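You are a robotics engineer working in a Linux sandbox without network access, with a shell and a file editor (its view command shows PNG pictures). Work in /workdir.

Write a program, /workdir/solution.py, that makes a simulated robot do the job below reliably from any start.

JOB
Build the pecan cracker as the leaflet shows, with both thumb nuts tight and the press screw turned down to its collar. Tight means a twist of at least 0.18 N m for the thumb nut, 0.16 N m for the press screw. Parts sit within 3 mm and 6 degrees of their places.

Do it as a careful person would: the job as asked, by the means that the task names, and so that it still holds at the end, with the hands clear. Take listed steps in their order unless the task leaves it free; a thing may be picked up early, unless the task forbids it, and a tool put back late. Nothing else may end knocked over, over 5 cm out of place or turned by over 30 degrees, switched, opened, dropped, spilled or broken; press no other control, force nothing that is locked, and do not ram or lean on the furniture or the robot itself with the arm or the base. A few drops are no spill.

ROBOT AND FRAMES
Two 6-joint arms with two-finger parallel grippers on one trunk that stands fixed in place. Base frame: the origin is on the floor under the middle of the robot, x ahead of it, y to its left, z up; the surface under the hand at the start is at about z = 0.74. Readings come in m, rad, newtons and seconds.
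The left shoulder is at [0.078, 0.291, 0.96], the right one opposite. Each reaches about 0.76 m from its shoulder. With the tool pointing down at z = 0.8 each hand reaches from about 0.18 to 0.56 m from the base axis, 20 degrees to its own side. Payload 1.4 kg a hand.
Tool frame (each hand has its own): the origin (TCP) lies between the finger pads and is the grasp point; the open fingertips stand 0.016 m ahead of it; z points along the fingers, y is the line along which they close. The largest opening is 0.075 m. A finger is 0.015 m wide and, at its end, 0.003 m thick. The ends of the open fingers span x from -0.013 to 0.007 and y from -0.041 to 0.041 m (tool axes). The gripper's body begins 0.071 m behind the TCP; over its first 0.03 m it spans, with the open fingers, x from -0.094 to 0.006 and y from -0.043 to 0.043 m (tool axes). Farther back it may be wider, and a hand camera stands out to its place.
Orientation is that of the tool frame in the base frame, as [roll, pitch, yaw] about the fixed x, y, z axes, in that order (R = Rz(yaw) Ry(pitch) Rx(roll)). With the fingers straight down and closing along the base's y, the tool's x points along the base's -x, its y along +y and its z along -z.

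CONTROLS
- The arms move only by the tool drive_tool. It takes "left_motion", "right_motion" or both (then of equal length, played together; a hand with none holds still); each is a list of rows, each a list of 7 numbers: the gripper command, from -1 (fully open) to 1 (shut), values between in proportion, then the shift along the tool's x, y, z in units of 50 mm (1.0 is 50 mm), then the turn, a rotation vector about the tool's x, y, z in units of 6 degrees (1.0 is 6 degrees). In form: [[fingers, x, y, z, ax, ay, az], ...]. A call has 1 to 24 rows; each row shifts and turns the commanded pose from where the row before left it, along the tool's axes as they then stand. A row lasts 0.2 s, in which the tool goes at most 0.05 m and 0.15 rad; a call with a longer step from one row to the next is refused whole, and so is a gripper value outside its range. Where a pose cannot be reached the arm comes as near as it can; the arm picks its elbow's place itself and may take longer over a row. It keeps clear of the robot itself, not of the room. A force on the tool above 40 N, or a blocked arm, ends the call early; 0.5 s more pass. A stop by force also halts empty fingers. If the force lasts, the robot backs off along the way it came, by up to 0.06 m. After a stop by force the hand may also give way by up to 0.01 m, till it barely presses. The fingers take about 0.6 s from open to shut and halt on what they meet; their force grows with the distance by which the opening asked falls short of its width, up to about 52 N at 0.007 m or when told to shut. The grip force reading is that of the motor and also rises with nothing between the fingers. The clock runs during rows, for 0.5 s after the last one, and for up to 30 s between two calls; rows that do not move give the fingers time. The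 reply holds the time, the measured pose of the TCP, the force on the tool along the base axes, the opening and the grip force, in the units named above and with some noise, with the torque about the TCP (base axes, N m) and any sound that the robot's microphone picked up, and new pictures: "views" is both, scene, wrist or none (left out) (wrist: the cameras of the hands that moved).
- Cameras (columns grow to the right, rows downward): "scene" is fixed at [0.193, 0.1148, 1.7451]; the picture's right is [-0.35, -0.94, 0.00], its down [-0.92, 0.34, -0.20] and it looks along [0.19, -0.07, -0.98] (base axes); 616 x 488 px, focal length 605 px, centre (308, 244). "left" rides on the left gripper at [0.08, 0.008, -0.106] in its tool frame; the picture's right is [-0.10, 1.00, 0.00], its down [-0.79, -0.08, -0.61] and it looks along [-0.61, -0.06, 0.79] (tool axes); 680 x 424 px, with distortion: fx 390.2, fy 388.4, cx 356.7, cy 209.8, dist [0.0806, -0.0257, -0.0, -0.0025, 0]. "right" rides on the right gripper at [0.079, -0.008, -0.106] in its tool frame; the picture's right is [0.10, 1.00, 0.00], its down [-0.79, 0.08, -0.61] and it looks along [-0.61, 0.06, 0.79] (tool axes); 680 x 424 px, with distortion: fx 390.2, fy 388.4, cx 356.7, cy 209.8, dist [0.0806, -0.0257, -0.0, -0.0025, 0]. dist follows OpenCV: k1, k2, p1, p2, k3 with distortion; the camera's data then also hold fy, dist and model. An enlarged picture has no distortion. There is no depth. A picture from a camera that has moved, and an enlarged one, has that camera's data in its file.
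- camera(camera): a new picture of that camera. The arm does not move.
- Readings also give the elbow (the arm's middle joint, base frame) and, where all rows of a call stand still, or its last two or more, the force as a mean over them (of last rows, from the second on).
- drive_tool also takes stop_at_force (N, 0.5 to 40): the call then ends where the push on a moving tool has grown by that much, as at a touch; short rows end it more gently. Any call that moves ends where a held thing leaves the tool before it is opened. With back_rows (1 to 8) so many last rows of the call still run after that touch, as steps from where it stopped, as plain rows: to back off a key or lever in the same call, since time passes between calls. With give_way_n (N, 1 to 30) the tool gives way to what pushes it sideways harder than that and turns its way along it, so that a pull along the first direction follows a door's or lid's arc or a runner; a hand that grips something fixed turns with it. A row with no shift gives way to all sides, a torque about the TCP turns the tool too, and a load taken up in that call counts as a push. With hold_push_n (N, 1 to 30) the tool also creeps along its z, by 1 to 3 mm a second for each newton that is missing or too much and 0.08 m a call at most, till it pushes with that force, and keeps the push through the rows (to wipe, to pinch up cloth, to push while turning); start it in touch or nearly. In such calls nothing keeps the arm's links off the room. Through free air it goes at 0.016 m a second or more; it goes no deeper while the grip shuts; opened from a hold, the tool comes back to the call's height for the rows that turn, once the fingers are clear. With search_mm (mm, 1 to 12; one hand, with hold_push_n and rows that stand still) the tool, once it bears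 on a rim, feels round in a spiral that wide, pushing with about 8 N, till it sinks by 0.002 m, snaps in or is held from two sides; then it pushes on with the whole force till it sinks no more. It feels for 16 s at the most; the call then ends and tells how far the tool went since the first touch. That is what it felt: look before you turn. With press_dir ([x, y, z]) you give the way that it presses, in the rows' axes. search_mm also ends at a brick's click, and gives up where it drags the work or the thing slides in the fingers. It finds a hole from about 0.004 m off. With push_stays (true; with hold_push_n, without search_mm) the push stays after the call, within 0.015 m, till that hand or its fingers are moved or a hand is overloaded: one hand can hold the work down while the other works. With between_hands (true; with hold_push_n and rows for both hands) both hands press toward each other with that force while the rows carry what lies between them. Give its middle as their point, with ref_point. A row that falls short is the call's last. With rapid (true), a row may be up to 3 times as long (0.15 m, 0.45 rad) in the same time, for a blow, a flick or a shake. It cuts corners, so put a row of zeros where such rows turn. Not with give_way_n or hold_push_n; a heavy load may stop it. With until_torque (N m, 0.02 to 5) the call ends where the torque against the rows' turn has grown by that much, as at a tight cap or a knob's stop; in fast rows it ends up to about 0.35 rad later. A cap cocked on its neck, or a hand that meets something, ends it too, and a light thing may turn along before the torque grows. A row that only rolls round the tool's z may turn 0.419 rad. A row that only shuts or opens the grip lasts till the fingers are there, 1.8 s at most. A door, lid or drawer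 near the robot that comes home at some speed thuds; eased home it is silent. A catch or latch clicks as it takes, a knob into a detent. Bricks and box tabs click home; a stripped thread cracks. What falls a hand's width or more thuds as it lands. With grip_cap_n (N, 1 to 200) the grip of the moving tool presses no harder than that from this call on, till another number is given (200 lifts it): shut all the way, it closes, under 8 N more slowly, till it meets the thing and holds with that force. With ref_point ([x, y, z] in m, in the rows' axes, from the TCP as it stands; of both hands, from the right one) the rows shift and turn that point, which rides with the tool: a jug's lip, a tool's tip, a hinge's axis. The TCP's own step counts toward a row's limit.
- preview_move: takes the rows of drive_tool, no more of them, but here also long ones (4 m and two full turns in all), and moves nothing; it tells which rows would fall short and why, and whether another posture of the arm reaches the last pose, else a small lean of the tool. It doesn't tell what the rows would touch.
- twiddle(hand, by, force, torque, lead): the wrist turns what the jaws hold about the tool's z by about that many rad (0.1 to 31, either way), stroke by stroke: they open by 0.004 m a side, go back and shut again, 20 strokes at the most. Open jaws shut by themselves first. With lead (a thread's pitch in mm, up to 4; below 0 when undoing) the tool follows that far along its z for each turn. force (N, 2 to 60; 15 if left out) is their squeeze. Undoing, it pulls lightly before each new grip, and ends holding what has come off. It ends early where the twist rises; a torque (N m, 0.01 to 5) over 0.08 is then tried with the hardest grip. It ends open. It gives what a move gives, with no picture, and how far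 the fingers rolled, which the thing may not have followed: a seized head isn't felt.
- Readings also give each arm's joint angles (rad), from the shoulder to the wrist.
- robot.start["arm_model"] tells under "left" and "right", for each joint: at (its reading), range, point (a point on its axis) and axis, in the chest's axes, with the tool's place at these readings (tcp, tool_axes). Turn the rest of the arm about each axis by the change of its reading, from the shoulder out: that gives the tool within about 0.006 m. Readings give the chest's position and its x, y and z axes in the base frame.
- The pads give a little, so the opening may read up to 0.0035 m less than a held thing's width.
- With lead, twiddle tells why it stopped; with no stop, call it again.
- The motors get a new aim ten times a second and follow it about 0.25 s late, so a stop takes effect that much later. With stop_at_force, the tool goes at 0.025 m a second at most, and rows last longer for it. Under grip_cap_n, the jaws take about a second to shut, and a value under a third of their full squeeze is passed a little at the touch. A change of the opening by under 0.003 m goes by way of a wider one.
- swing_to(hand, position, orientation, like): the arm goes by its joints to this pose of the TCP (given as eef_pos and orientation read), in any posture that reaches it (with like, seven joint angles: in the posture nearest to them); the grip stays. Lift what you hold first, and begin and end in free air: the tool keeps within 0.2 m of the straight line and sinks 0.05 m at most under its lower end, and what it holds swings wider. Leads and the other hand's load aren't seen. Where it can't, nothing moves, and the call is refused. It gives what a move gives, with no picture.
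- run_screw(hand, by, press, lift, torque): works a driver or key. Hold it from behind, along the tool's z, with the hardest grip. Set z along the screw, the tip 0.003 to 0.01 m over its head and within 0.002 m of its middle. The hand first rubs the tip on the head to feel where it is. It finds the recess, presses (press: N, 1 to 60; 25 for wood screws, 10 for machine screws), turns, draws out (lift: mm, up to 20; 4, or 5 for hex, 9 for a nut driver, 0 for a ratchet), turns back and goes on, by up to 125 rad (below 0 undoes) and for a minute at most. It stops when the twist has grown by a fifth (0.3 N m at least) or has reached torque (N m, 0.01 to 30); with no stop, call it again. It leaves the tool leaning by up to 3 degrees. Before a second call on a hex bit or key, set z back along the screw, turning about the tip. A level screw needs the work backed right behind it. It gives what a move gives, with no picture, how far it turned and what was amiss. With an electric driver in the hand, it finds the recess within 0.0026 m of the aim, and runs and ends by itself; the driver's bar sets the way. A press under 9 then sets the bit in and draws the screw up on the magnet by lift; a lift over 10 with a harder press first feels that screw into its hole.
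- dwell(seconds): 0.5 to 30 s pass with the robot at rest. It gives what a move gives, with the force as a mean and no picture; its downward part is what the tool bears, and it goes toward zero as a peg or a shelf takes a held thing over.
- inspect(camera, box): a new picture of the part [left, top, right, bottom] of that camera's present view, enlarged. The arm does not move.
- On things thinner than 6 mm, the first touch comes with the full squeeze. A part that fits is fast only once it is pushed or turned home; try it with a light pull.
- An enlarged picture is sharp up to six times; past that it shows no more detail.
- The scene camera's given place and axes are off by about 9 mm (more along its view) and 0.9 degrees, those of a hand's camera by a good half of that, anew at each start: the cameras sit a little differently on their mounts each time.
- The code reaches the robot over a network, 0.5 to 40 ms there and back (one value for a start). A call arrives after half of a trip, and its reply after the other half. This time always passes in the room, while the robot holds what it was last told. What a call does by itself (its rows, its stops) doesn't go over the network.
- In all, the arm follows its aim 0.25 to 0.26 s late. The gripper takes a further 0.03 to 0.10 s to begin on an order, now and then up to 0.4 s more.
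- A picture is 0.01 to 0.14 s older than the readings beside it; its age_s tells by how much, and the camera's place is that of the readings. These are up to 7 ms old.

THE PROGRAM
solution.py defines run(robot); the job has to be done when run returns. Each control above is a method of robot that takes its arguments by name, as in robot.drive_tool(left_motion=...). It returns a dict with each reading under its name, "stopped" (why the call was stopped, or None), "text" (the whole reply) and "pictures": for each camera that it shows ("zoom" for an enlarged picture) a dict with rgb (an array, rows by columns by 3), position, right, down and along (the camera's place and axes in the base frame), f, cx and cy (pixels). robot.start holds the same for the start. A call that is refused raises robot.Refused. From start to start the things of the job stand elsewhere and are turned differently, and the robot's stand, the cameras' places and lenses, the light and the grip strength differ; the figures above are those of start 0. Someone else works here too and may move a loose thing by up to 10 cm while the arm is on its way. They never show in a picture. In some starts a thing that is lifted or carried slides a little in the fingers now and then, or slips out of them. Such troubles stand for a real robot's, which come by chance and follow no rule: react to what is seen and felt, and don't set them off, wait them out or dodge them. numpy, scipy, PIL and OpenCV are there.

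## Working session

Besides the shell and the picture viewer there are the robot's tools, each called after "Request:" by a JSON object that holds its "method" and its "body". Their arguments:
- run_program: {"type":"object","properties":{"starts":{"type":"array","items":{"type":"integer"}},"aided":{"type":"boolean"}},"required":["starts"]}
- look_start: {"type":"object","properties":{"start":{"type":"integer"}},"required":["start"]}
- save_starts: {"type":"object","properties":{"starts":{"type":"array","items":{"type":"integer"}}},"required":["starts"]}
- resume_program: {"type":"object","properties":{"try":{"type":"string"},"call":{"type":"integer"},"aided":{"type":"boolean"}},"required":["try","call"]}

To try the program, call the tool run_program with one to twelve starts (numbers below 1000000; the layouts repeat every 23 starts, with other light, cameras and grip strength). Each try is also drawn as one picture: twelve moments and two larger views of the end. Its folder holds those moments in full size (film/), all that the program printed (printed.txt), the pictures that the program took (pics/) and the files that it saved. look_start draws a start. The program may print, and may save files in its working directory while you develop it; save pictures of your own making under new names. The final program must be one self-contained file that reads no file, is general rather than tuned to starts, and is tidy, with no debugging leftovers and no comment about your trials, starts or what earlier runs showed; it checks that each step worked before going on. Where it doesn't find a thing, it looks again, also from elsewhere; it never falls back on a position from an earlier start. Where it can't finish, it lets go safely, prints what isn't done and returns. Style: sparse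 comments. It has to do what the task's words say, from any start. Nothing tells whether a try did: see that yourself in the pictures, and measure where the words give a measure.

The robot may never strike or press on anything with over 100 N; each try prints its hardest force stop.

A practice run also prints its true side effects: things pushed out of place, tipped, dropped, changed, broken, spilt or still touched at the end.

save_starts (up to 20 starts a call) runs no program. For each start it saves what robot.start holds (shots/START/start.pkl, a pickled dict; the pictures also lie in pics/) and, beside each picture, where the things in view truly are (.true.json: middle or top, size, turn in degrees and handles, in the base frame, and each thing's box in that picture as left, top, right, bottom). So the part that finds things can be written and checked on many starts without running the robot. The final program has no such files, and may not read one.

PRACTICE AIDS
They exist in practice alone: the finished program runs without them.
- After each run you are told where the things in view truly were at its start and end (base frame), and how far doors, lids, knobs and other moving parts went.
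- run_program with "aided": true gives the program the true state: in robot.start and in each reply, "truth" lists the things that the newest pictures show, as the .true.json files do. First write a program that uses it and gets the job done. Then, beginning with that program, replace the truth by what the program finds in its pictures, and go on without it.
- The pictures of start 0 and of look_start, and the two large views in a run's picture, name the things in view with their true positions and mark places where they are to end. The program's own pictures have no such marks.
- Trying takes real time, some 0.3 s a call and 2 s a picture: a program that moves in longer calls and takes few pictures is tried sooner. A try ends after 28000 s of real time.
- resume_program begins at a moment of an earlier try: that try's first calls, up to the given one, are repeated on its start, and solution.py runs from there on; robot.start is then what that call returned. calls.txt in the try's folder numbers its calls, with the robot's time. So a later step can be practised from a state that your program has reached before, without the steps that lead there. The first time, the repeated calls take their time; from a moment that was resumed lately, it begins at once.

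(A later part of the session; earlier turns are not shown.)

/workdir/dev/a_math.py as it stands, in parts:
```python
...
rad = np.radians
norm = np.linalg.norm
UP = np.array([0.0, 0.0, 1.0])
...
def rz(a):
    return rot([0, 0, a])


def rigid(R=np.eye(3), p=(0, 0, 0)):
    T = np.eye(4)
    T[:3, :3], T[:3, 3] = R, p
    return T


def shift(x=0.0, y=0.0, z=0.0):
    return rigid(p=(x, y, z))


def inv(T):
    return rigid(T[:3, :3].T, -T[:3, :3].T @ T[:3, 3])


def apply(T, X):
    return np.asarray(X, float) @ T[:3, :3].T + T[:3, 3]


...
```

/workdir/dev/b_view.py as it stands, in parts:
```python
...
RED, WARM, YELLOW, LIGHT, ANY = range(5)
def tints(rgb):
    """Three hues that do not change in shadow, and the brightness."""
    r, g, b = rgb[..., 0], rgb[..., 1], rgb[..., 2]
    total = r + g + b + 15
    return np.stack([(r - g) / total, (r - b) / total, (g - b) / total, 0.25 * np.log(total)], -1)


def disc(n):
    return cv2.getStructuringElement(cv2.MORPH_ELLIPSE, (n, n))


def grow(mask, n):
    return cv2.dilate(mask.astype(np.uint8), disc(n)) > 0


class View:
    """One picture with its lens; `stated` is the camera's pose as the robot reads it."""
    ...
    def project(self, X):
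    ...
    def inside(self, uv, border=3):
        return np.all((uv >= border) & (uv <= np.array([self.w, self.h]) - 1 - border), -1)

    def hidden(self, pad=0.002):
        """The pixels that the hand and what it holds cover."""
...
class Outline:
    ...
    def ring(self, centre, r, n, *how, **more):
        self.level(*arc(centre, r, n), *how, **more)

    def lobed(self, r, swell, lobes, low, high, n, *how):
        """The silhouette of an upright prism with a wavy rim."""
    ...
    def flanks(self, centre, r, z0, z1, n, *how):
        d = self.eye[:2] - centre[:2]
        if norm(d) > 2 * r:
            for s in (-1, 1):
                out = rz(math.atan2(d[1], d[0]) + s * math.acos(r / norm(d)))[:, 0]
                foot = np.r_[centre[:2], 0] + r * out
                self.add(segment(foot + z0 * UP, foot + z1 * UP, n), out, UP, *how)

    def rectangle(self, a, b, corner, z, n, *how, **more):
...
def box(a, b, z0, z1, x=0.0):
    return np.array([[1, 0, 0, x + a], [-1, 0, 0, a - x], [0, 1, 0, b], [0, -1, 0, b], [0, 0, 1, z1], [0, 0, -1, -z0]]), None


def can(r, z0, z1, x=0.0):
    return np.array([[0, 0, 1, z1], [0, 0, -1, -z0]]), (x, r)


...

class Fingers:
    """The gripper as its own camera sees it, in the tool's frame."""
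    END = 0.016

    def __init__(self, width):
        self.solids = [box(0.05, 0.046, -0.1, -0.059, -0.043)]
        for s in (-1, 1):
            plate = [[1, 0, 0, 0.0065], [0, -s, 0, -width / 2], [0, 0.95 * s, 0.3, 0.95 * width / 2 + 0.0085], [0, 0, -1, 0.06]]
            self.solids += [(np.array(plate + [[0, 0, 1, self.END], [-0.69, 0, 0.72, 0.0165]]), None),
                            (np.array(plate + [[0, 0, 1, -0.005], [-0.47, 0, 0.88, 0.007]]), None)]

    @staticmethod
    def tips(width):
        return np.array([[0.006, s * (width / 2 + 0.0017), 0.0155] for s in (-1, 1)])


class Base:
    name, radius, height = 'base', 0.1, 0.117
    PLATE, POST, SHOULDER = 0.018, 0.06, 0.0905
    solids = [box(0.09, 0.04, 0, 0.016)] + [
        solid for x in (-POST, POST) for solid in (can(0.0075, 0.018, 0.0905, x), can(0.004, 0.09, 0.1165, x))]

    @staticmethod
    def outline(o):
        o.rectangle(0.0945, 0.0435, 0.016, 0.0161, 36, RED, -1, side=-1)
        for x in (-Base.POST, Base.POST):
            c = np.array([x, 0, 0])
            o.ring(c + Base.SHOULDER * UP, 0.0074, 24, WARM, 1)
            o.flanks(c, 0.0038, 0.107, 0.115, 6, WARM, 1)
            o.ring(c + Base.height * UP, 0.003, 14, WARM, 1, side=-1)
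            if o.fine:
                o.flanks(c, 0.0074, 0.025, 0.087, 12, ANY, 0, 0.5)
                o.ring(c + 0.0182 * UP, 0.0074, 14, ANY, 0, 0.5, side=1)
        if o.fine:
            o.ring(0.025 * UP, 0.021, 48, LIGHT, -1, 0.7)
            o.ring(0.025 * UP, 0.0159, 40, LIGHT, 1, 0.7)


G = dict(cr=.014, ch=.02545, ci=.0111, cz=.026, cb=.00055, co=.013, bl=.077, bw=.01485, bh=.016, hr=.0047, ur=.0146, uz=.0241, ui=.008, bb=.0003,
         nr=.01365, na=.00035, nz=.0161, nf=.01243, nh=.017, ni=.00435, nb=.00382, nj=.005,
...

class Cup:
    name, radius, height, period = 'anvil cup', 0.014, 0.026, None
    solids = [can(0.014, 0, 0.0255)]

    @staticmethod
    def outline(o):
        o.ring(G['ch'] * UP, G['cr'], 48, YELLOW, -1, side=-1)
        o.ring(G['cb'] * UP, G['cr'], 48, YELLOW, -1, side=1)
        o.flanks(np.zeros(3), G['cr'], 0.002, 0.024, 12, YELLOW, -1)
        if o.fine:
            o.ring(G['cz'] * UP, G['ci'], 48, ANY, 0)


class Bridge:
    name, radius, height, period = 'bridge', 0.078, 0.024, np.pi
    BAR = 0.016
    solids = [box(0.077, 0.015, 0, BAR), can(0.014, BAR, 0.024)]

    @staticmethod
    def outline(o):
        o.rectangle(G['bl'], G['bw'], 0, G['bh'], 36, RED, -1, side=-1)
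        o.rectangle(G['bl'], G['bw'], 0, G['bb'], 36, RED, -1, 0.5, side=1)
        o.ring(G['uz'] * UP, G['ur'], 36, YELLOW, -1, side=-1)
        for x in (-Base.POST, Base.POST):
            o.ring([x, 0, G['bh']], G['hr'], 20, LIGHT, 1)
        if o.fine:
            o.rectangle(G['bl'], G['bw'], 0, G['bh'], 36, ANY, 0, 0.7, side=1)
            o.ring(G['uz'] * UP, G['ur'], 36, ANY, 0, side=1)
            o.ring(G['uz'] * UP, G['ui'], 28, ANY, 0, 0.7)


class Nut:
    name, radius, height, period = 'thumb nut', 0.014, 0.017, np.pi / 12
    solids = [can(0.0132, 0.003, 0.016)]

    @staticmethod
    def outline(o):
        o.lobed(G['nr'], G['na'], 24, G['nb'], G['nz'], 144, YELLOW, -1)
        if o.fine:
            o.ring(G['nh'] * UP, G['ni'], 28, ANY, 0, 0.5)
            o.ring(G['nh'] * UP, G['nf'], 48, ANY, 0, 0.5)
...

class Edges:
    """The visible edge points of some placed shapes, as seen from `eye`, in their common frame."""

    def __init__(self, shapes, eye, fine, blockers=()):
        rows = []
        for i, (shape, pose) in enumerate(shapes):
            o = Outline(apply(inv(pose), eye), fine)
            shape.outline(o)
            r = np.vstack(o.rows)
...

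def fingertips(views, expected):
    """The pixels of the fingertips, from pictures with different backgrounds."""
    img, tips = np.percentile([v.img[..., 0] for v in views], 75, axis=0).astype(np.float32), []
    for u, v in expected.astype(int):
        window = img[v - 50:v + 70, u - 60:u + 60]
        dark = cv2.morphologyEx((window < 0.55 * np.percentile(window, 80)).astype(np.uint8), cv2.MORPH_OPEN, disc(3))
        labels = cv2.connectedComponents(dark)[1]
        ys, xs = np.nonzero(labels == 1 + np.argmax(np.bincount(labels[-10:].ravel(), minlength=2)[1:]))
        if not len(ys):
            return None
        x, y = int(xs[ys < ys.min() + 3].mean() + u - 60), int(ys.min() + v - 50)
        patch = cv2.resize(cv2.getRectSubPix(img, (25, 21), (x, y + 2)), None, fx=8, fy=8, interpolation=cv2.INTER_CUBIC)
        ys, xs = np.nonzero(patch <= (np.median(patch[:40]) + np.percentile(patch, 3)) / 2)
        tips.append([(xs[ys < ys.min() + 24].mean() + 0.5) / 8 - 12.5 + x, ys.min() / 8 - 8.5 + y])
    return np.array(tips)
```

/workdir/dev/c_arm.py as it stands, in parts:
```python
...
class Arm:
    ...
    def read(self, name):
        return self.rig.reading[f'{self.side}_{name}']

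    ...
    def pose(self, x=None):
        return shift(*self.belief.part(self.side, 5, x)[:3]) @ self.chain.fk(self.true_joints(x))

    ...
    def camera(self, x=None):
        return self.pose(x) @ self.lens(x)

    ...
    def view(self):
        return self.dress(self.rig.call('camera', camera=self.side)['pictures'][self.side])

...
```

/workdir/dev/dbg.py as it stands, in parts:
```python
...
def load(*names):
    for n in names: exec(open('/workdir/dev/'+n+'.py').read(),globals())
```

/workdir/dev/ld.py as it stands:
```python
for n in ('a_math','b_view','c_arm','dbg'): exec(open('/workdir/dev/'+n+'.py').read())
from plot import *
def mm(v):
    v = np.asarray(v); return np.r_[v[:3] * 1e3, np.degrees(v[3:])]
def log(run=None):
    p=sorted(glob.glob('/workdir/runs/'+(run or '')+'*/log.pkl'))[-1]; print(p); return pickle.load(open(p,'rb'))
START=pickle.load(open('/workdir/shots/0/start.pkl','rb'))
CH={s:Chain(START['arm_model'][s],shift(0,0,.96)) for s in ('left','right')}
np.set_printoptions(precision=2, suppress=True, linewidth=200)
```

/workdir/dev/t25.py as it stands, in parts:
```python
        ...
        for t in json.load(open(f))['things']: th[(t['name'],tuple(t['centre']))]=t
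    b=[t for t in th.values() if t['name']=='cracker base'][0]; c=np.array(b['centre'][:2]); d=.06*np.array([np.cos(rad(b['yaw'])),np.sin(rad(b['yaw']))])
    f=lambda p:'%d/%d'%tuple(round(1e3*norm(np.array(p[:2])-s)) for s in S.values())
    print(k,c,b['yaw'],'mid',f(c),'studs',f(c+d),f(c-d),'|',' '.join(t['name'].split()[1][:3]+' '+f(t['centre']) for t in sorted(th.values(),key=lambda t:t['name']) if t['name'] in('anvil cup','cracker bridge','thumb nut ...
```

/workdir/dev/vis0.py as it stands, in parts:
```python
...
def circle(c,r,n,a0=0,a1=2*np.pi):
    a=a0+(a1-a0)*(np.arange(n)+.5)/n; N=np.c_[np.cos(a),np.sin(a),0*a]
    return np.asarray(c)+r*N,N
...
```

View /tmp/m.png

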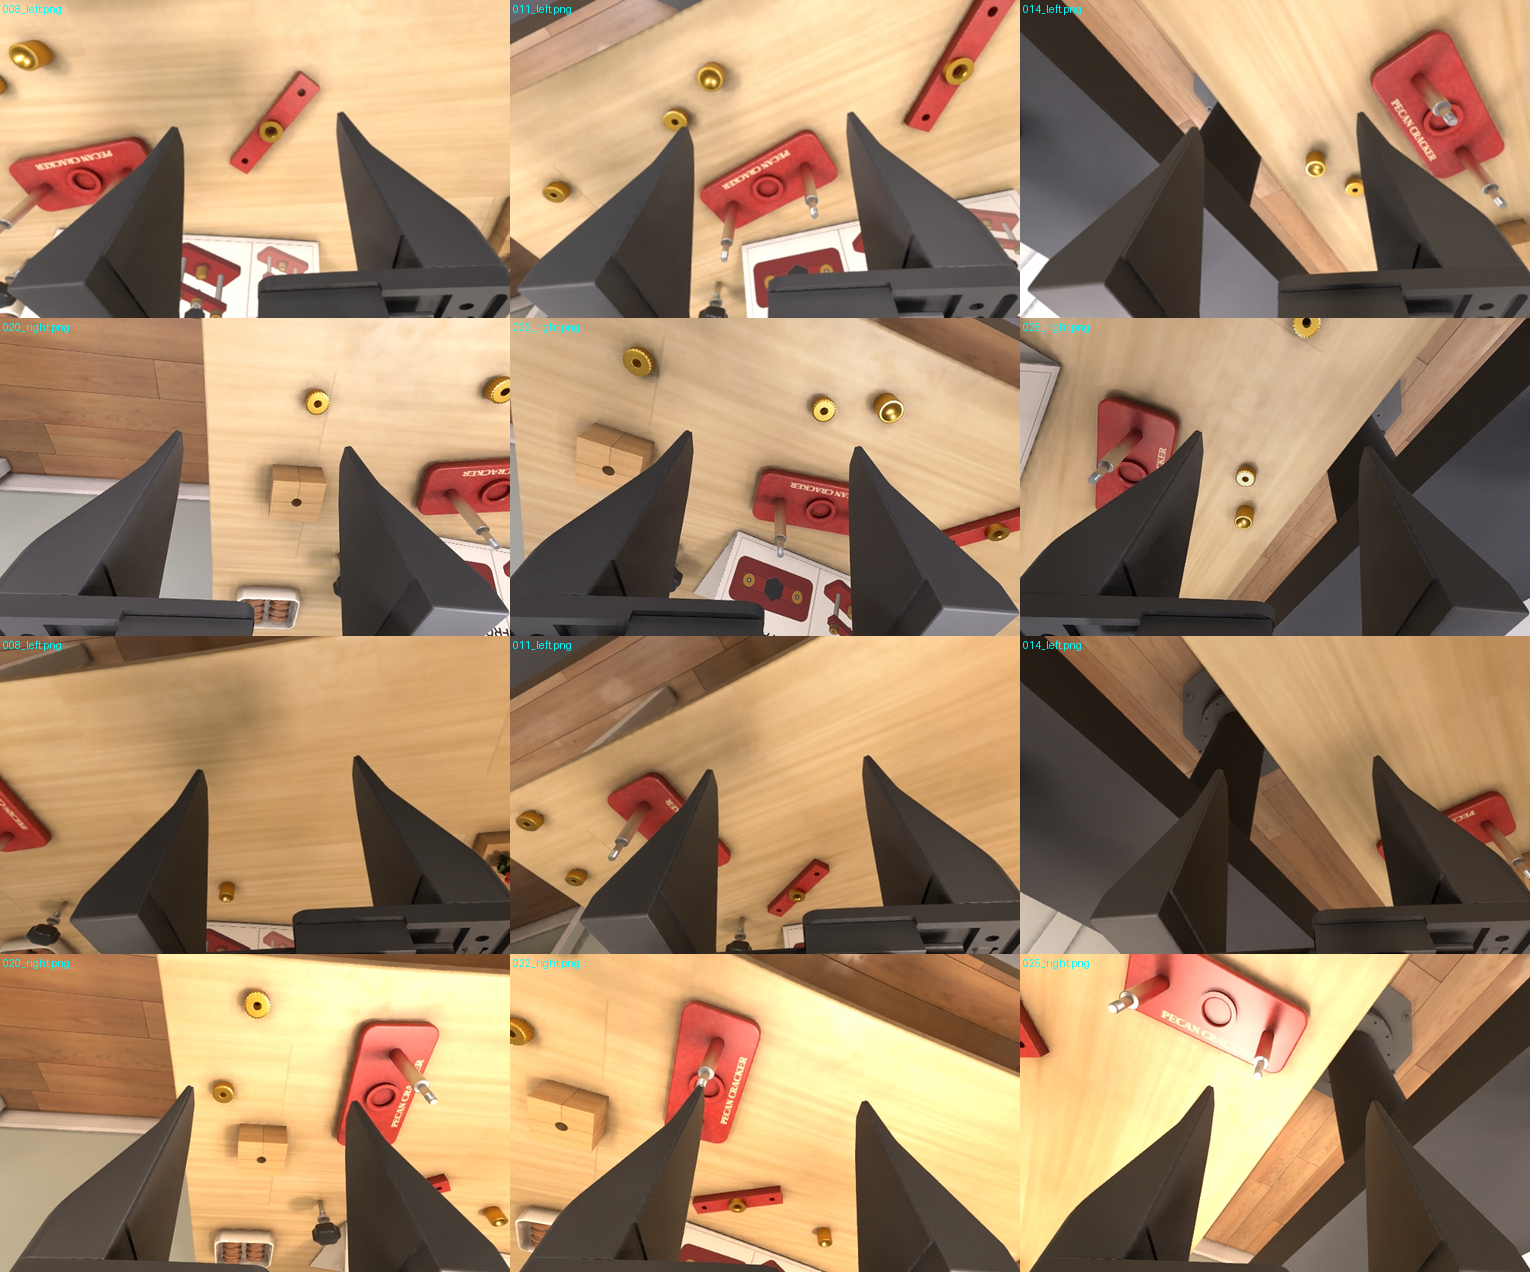

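```bash
cd /workdir/dev; cat > data.py <<'E'
import io, contextlib
def shots():
    out=[]
    for run in sorted(glob.glob('/workdir/runs/020_*'))+['/workdir/runs/014_start3','/workdir/runs/010_start9']:
        L=pickle.load(open(run+'/log.pkl','rb')); th={}
        n=len(L) if '020' in run else 40
        for e in L[:n]:
            for t in e['r'].get('truth',[]): th[(t['name'],tuple(np.round(t['centre'],2)))]=t
        for i,e in enumerate(L[:n]):
            for cam,p in e['pics'].items():
                if cam=='zoom': continue
                v=View(p)
                if cam!='scene': v.blockers=[(Fingers(e['r'][cam+'_gripper_width']),inv(e['arms'][cam]['mount']))]
                out.append((run.split('start')[1],i,cam,v,list(th.values())))
    return out
E
cat > t27.py <<'E'
exec(open('ld.py').read()); exec(open('data.py').read())
tiles=[]
for run,i,cam,v,th in shots():
    if cam!='scene': continue
    for t in th:
        if t['name'] in ('thumb nut','anvil cup','press screw'):
            P=apply(inv(v.stated),t['centre']); uv=v.project(P)
            if v.inside(uv) and P[2]>0:
                r=int(v.f[0]*.05/P[2]); c=cv2.getRectSubPix(v.img,(2*r,2*r),tuple(uv.astype(float)))
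                F=tints(c); b=np.median(F.reshape(-1,4),0); D=F-b
                a=np.hstack([c,np.repeat(np.clip(128+D[...,2:3]*1000,0,255),3,2)])
                tiles.append(cv2.resize(a,(200,100),interpolation=cv2.INTER_NEAREST))
    print(run,np.median(tints(v.img)[200:300,250:350].reshape(-1,4),0))
while len(tiles)%8: tiles.append(tiles[0]*0)
cv2.imwrite('/tmp/m.png',np.vstack([np.hstack(tiles[k:k+8]) for k in range(0,len(tiles),8)])[...,::-1])
E
python3 t27.py | tr '\n' ' '
```

```text
0 [0.07 0.16 0.09 1.54] 1 [0.03 0.05 0.02 1.37] 10 [0.04 0.11 0.07 1.62] 11 [0.08 0.19 0.1  1.55] 2 [0.04 0.12 0.07 1.56] 4 [0.08 0.18 0.09 1.56] 5 [0.06 0.13 0.07 1.58] 6 [0.07 0.17 0.09 1.54] 7 [0.08 0.17 0.09 1.59] 8 [0.1  0.2  0.1  1.56] 3 [0.09 0.2  0.11 1.55] 9 [0.07 0.17 0.1  1.55] [ WARN:0@2.013] global loadsave.cpp:1063 imwrite_ Unsupported depth image for selected encoder is fallbacked to CV_8U.
```

View /tmp/m.png

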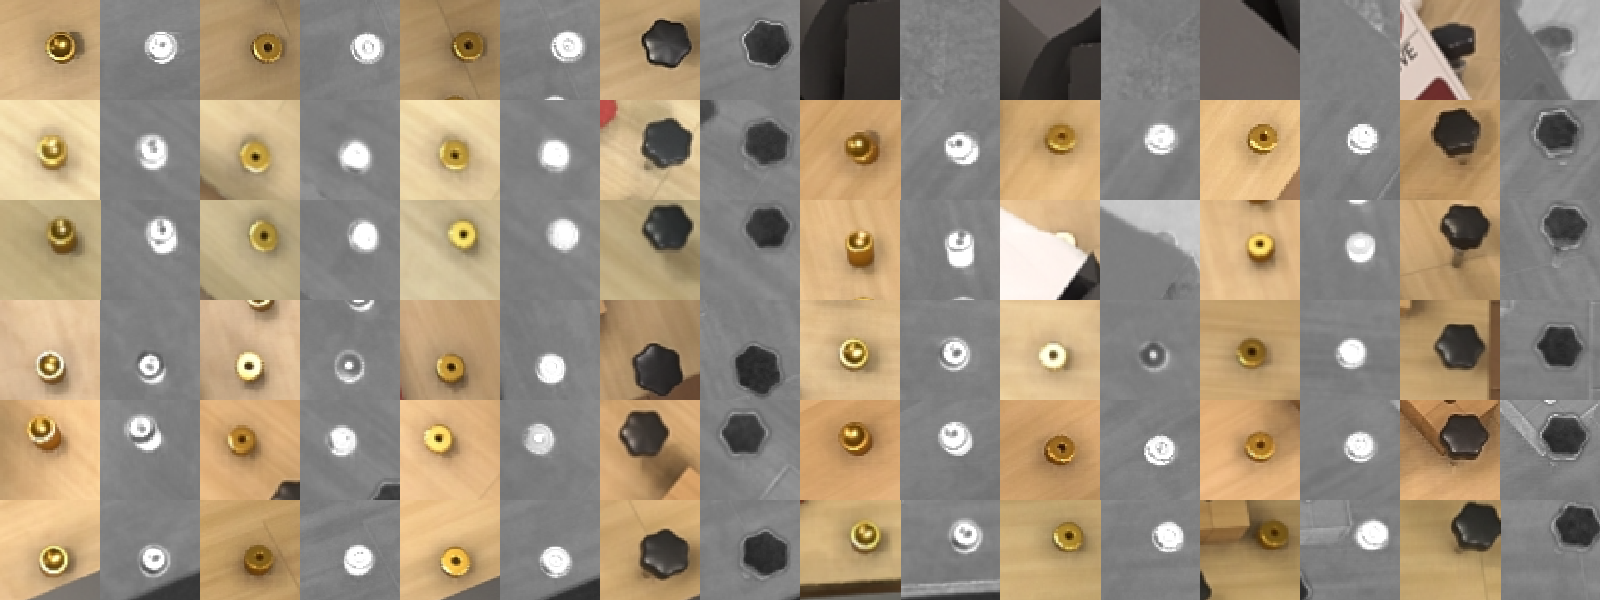

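```bash
cd /workdir/dev; cat > t28.py <<'E'
exec(open('ld.py').read())
tiles=[]
for k,side in ((2,'left'),(10,'left'),(8,'left'),(11,'right'),(4,'left'),(1,'right')):
    L=pickle.load(open(f'/workdir/runs/020_start{k}/log.pkl','rb')); e=[e for e in L if 'scene' in e['pics']][-1]
    v=View(e['pics']['scene']); T=inv(v.stated)@e['arms'][side]['pose']
    c=v.project(apply(T,[0,0,-.08])); r=int(v.f[0]*.17/apply(T,[0,0,-.08])[2]); S=500/(2*r)
    im=cv2.resize(cv2.getRectSubPix(v.img,(2*r,2*r),tuple(map(float,c))),(500,500),interpolation=cv2.INTER_CUBIC); im=(255*(im.clip(0,255)/255)**.6).astype(np.uint8).copy()
    f=lambda X:tuple(((v.project(apply(T,X))-c)*S+250).astype(int))
    for X,rr in (([.087,0,-.115],.025),([0,.039,.016],.003),([0,-.039,.016],.003),([-.044,0,-.14],.035),([-.09,.043,-.071],.003),([-.09,-.043,-.071],.003)):
        cv2.circle(im,f(X),int(rr*v.f[0]/apply(T,X)[2]*S),(0,255,0),1)
    tiles.append(im)
cv2.imwrite('/tmp/m.png',np.vstack([np.hstack(tiles[:3]),np.hstack(tiles[3:])])[...,::-1])
E
python3 t28.py
```

```text
(no output)
```

View /tmp/m.png

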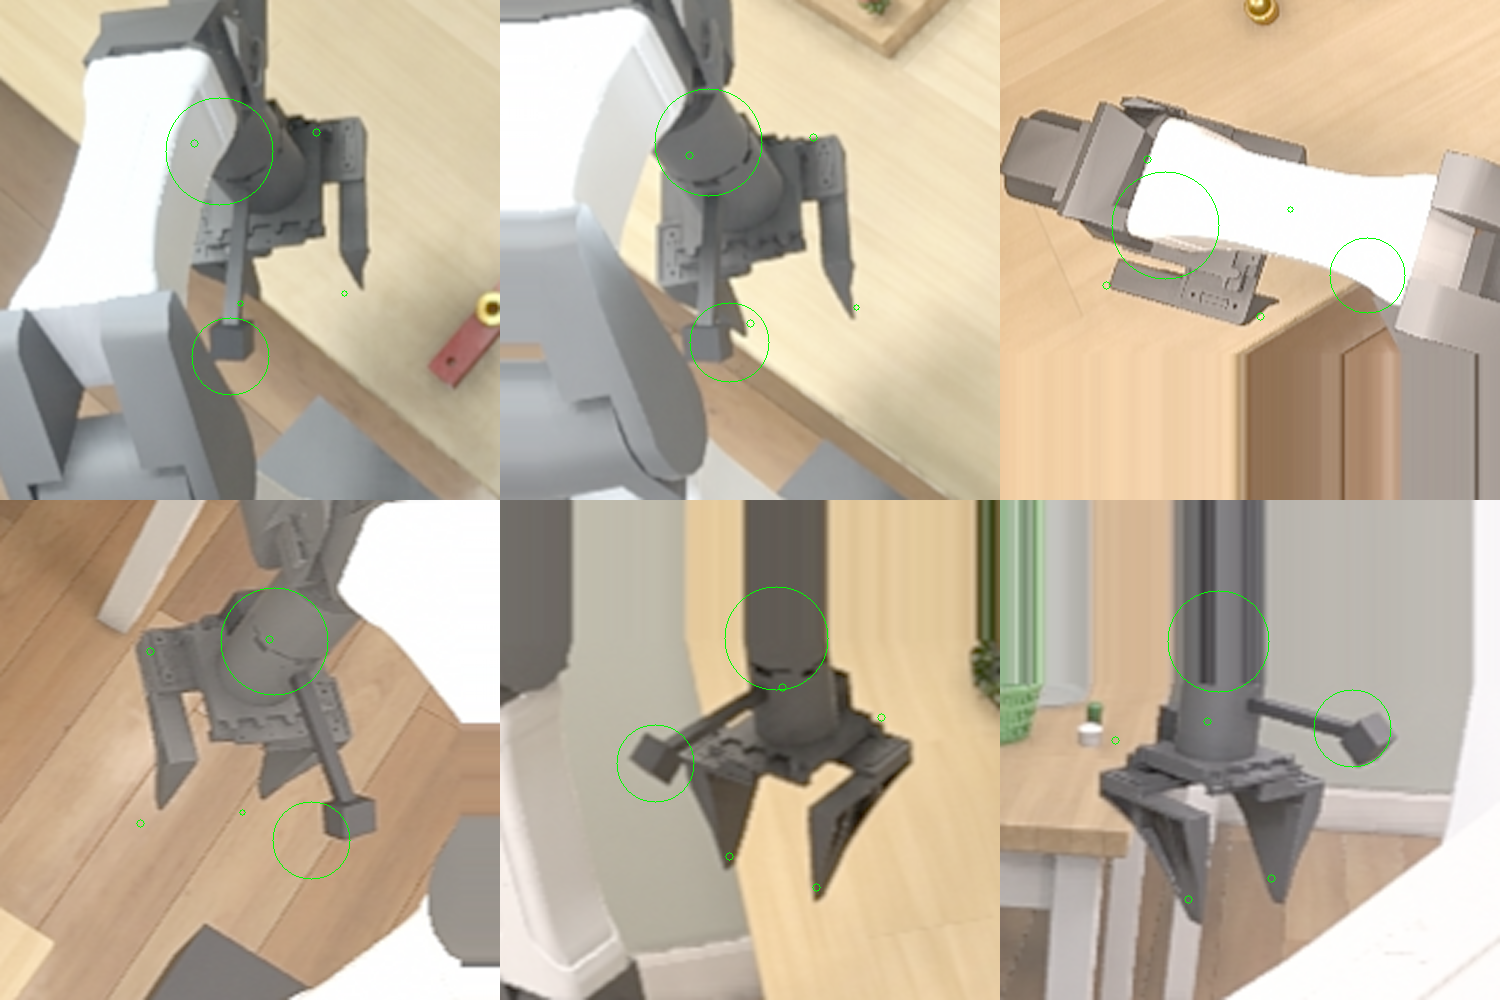

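```bash
cd /workdir/dev; cp b_view.py old_b_view.py; cp c_arm.py old_c_arm.py; python3 - <<'E'
s=open('b_view.py').read()
a=s.index("G = dict("); b=s.index("class Edges:")
new='''class Cup:
    name, radius, height, period = 'anvil cup', 0.014, 0.026, 0
    HOLD, WIDTH, OPEN = 0.011, 0.027, 0.048
    solids = [can(0.014, 0, 0.0255)]

    @staticmethod
    def outline(o):
        o.ring(0.02545 * UP, 0.014, 48, YELLOW, -1, side=-1)
        o.ring(0.00055 * UP, 0.014, 48, YELLOW, -1, side=1)
        o.flanks(np.zeros(3), 0.014, 0.002, 0.024, 12, YELLOW, -1)
        if o.fine:
            o.ring(0.026 * UP, 0.0111, 48, ANY, 0)


class Bridge:
    name, radius, height, period = 'bridge', 0.078, 0.024, np.pi
    HOLD, WIDTH, OPEN = 0.0175, 0.0283, 0.048
    BAR = 0.016
    solids = [box(0.077, 0.015, 0, BAR), can(0.014, BAR, 0.024)]

    @staticmethod
    def outline(o):
        o.rectangle(0.077, 0.01485, 0, Bridge.BAR, 36, RED, -1, side=-1)
        o.rectangle(0.077, 0.01485, 0, 0.0003, 36, RED, -1, 0.5, side=1)
        o.ring(0.0241 * UP, 0.0146, 36, YELLOW, -1, side=-1)
        for x in (-Base.POST, Base.POST):
            o.ring([x, 0, Bridge.BAR], 0.0047, 20, LIGHT, 1)
        if o.fine:
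            o.rectangle(0.077, 0.01485, 0, Bridge.BAR, 36, ANY, 0, 0.7, side=1)
            o.ring(0.0241 * UP, 0.0146, 36, ANY, 0, side=1)
            o.ring(0.0241 * UP, 0.008, 28, ANY, 0, 0.7)


class Nut:
    name, radius, height, period = 'thumb nut', 0.014, 0.017, np.pi / 12
    HOLD, WIDTH, OPEN = 0.004, 0.0265, 0.046
    solids = [can(0.0132, 0.003, 0.016)]

    @staticmethod
    def outline(o):
        o.lobed(0.01365, 0.00035, 24, 0.0038, 0.0161, 144, YELLOW, -1)
        o.ring(0.017 * UP, 0.00435, 28, ANY, 0, 0.5)
        if o.fine:
            o.ring(0.017 * UP, 0.0124, 48, ANY, 0, 0.5)


class Screw:
    name, radius, height, period = 'press screw', 0.0235, 0.075, np.pi / 3
    HOLD, WIDTH, OPEN = 0.058, 0.042, 0.066
    COLLAR = 0.038
    solids = [can(0.0205, 0.058, 0.072), can(0.011, COLLAR, 0.058), can(0.005, 0, COLLAR)]

    @staticmethod
    def outline(o):
        o.lobed(0.022, 0.00148, 6, 0.059, 0.072, 96, LIGHT, 1)
        if o.fine:
            o.flanks(np.zeros(3), 0.0049, 0.002, 0.026, 12, ANY, 0, 0.7)
            o.ring(0.0017 * UP, 0.0049, 16, ANY, 0, 0.5, side=1)
            o.ring(0.0409 * UP, 0.0109, 32, ANY, 0, 0.5, side=1)


class Block:
    name, radius, height, period = 'oak block', 0.05, 0.04, np.pi / 2
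    solids = [box(0.035, 0.035, 0, 0.04)]

    @staticmethod
    def outline(o):
        o.rectangle(0.035, 0.035, 0, 0.04, 20, ANY, 0)
        o.rectangle(0.035, 0.035, 0, 0.0003, 20, ANY, 0, 0.5, side=1)
        o.ring(0.04 * UP, 0.0056, 32, LIGHT, 1, 2)


'''
s=s[:a]+new+s[b:]
s=s.replace("name, radius, height = 'base', 0.1, 0.117","name, radius, height, period = 'base', 0.1, 0.117, np.pi")
s=s.replace('''class Fingers:''','''def distance(X, solid):
    """About how far points lie outside a solid."""
    planes, tube = solid
    out = X @ planes[:, :3].T - planes[:, 3]
    if tube is not None:
        out = np.c_[out, np.hypot(X[:, 0] - tube[0], X[:, 1]) - tube[1]]
    return norm(out.clip(0), axis=1) + out.max(1).clip(None, 0)


class Fingers:''')
s=s.replace('''def fingertips(''','''def blobs(mask, wood, seen):
    """The pixels of each patch of a mask that has wood for most of its surroundings."""
    count, labels, stats, _ = cv2.connectedComponentsWithStats(mask.astype(np.uint8))
    for k in range(1, count):
        x, y, w, h, area = stats[k]
        if area >= 10:
            n = 2 * int(np.clip(0.15 * math.sqrt(area), 2, 10)) + 1
            left, top = max(x - 2 * n, 0), max(y - 2 * n, 0)
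            at = slice(top, y + h + 2 * n), slice(left, x + w + 2 * n)
            patch = labels[at] == k
            around = grow(patch, 2 * n + 1) & ~grow(patch, n) & seen[at]
            if np.sum(around & wood[at]) > 0.55 * around.sum():
                yield np.argwhere(patch)[:, ::-1] + [left, top]


def suspects(view, camera, table):
    """Where the picture has the colours of a part: the shapes that it may be, and a first guess of the pose."""
    def ground(uv, z):
        rays = view.rays(uv) @ camera[:3, :3].T
        return camera[:3, 3] + rays * ((table + z - camera[2, 3]) / np.minimum(rays[..., 2:], -0.05))

    def sized(uv, z):
        place = ground(uv.mean(0), z)
        P = apply(inv(camera), place)
        return place - z * UP, math.sqrt(len(uv) / np.pi * P[2] / norm(P)) * P[2] / view.f[0]

    F, seen = tints(cv2.GaussianBlur(view.img, (0, 0), 0.7)), ~view.hidden(0.003)
    X = ground(np.stack(np.meshgrid(np.arange(0, view.w, 4), np.arange(0, view.h, 4)), -1), 0)
    near = (np.abs(X[..., 0] - 0.42) < 0.22) & (np.abs(X[..., 1] - 0.1) < 0.4)
    sample = F[::4, ::4][near & seen[::4, ::4] & (F[::4, ::4, YELLOW] > 0.05) & (F[::4, ::4, LIGHT] > 1.35)]
    if len(sample) < 100:
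        return []
    usual = np.median(sample, 0)
    red, _, yellow, light = np.moveaxis(F - usual, -1, 0)
    paint = (red > 0.11) & (yellow < 0.01) & seen
    brass = ((yellow > 0.075) & (light > -0.3) | (red < -0.035) & (light > 0.03) & (F[..., YELLOW] > 0.05)) & seen
    dark = (light < -0.13) & (F[..., WARM] < 0.55 * usual[WARM]) & seen
    wood = (F[..., WARM] > 0.6 * usual[WARM]) & (light > -0.25) & ~paint
    found = []
    for uv in blobs(cv2.morphologyEx((paint | brass & grow(paint, 9)).astype(np.uint8), cv2.MORPH_CLOSE, disc(7)), wood, seen):
        if sized(uv, 0.016)[1] > 0.025:
            middle, sides, angle = cv2.minAreaRect(ground(uv[::3], 0.016)[:, :2].astype(np.float32))
            yaw = rad(angle) + np.pi / 2 * (sides[1] > sides[0])
            found.append(([Base] if min(sides) > 0.06 else [Bridge], rigid(rz(yaw), (*middle, table))))
    for mask, shapes, z, least, most in (
            (cv2.morphologyEx(brass.astype(np.uint8), cv2.MORPH_CLOSE, disc(5)), [Cup, Nut], 0.011, 0.0095, 0.022),
            (cv2.morphologyEx(dark.astype(np.uint8), cv2.MORPH_OPEN, disc(5)), [Screw], 0.066, 0.016, 0.03),
            ((light < -0.19) & seen, [Block], 0.04, 0.003, 0.0075)):
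        for uv in blobs(mask, wood & ~brass if Block in shapes else wood, seen):
            place, radius = sized(uv, z)
            if least < radius < most and np.ptp(uv, axis=0).max() < 2.2 * math.sqrt(len(uv)):
                found.append((shapes, shift(*place)))
    return [(shapes, T) for shapes, T in found if 0.14 < T[0, 3] < 0.78 and abs(T[1, 3]) < 0.58]


def fingertips(''')
open('b_view.py','w').write(s)
E
cat > t29.py <<'E'
exec(open('ld.py').read()); exec(open('data.py').read()); import time
NAME={Base:'cracker base',Bridge:'cracker bridge',Cup:'anvil cup',Nut:'thumb nut',Screw:'press screw',Block:'oak block'}
fp=[];miss=[];tp=0;t0=time.time();S=shots()
def crop(v,p,txt):
    P=apply(inv(v.stated),p); uv=v.project(P); r=int(max(20,v.f[0]*.07/P[2]))
    c=cv2.resize(cv2.getRectSubPix(v.img,(2*r,2*r),tuple(uv.astype(float))),(120,120)).astype(np.uint8).copy(); cv2.putText(c,txt,(0,10),0,.4,(0,255,255)); return c
for run,i,cam,v,th in S:
    f=suspects(v,v.stated,.74); used=set(); hid=v.hidden(.004)
    for shapes,T in f:
        m=[k for k,t in enumerate(th) if t['name'] in [NAME[s] for s in shapes] and norm(T[:2,3]-t['centre'][:2])<.05]
        if m: used|=set(m); tp+=1
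        else: fp.append(crop(v,T[:3,3]+[0,0,shapes[0].height*.8],f'{run}{cam[0]} {shapes[0].__name__}'))
    for k,t in enumerate(th):
        if t['name'] in NAME.values() and k not in used:
            P=apply(inv(v.stated),t['centre']); uv=v.project(P)
            if P[2]>0 and v.inside(uv,25) and not hid[int(uv[1])-12:int(uv[1])+12,int(uv[0])-12:int(uv[0])+12].any() and not (run=='1' and cam=='scene'): miss.append(crop(v,t['centre'],f'{run}{cam[0]} '+t['name'].split()[1]))
print(len(S),tp,len(fp),len(miss),time.time()-t0)
tiles=fp+[np.zeros((120,120,3),np.uint8)]*(-len(fp)%12 or 12)+miss; tiles+=[tiles[0]*0]*(-len(tiles)%12)
cv2.imwrite('/tmp/m.png',np.vstack([np.hstack(tiles[k:k+12]) for k in range(0,len(tiles),12)])[...,::-1])
E
python3 t29.py
```

```text
104 345 194 17 18.223562955856323
```

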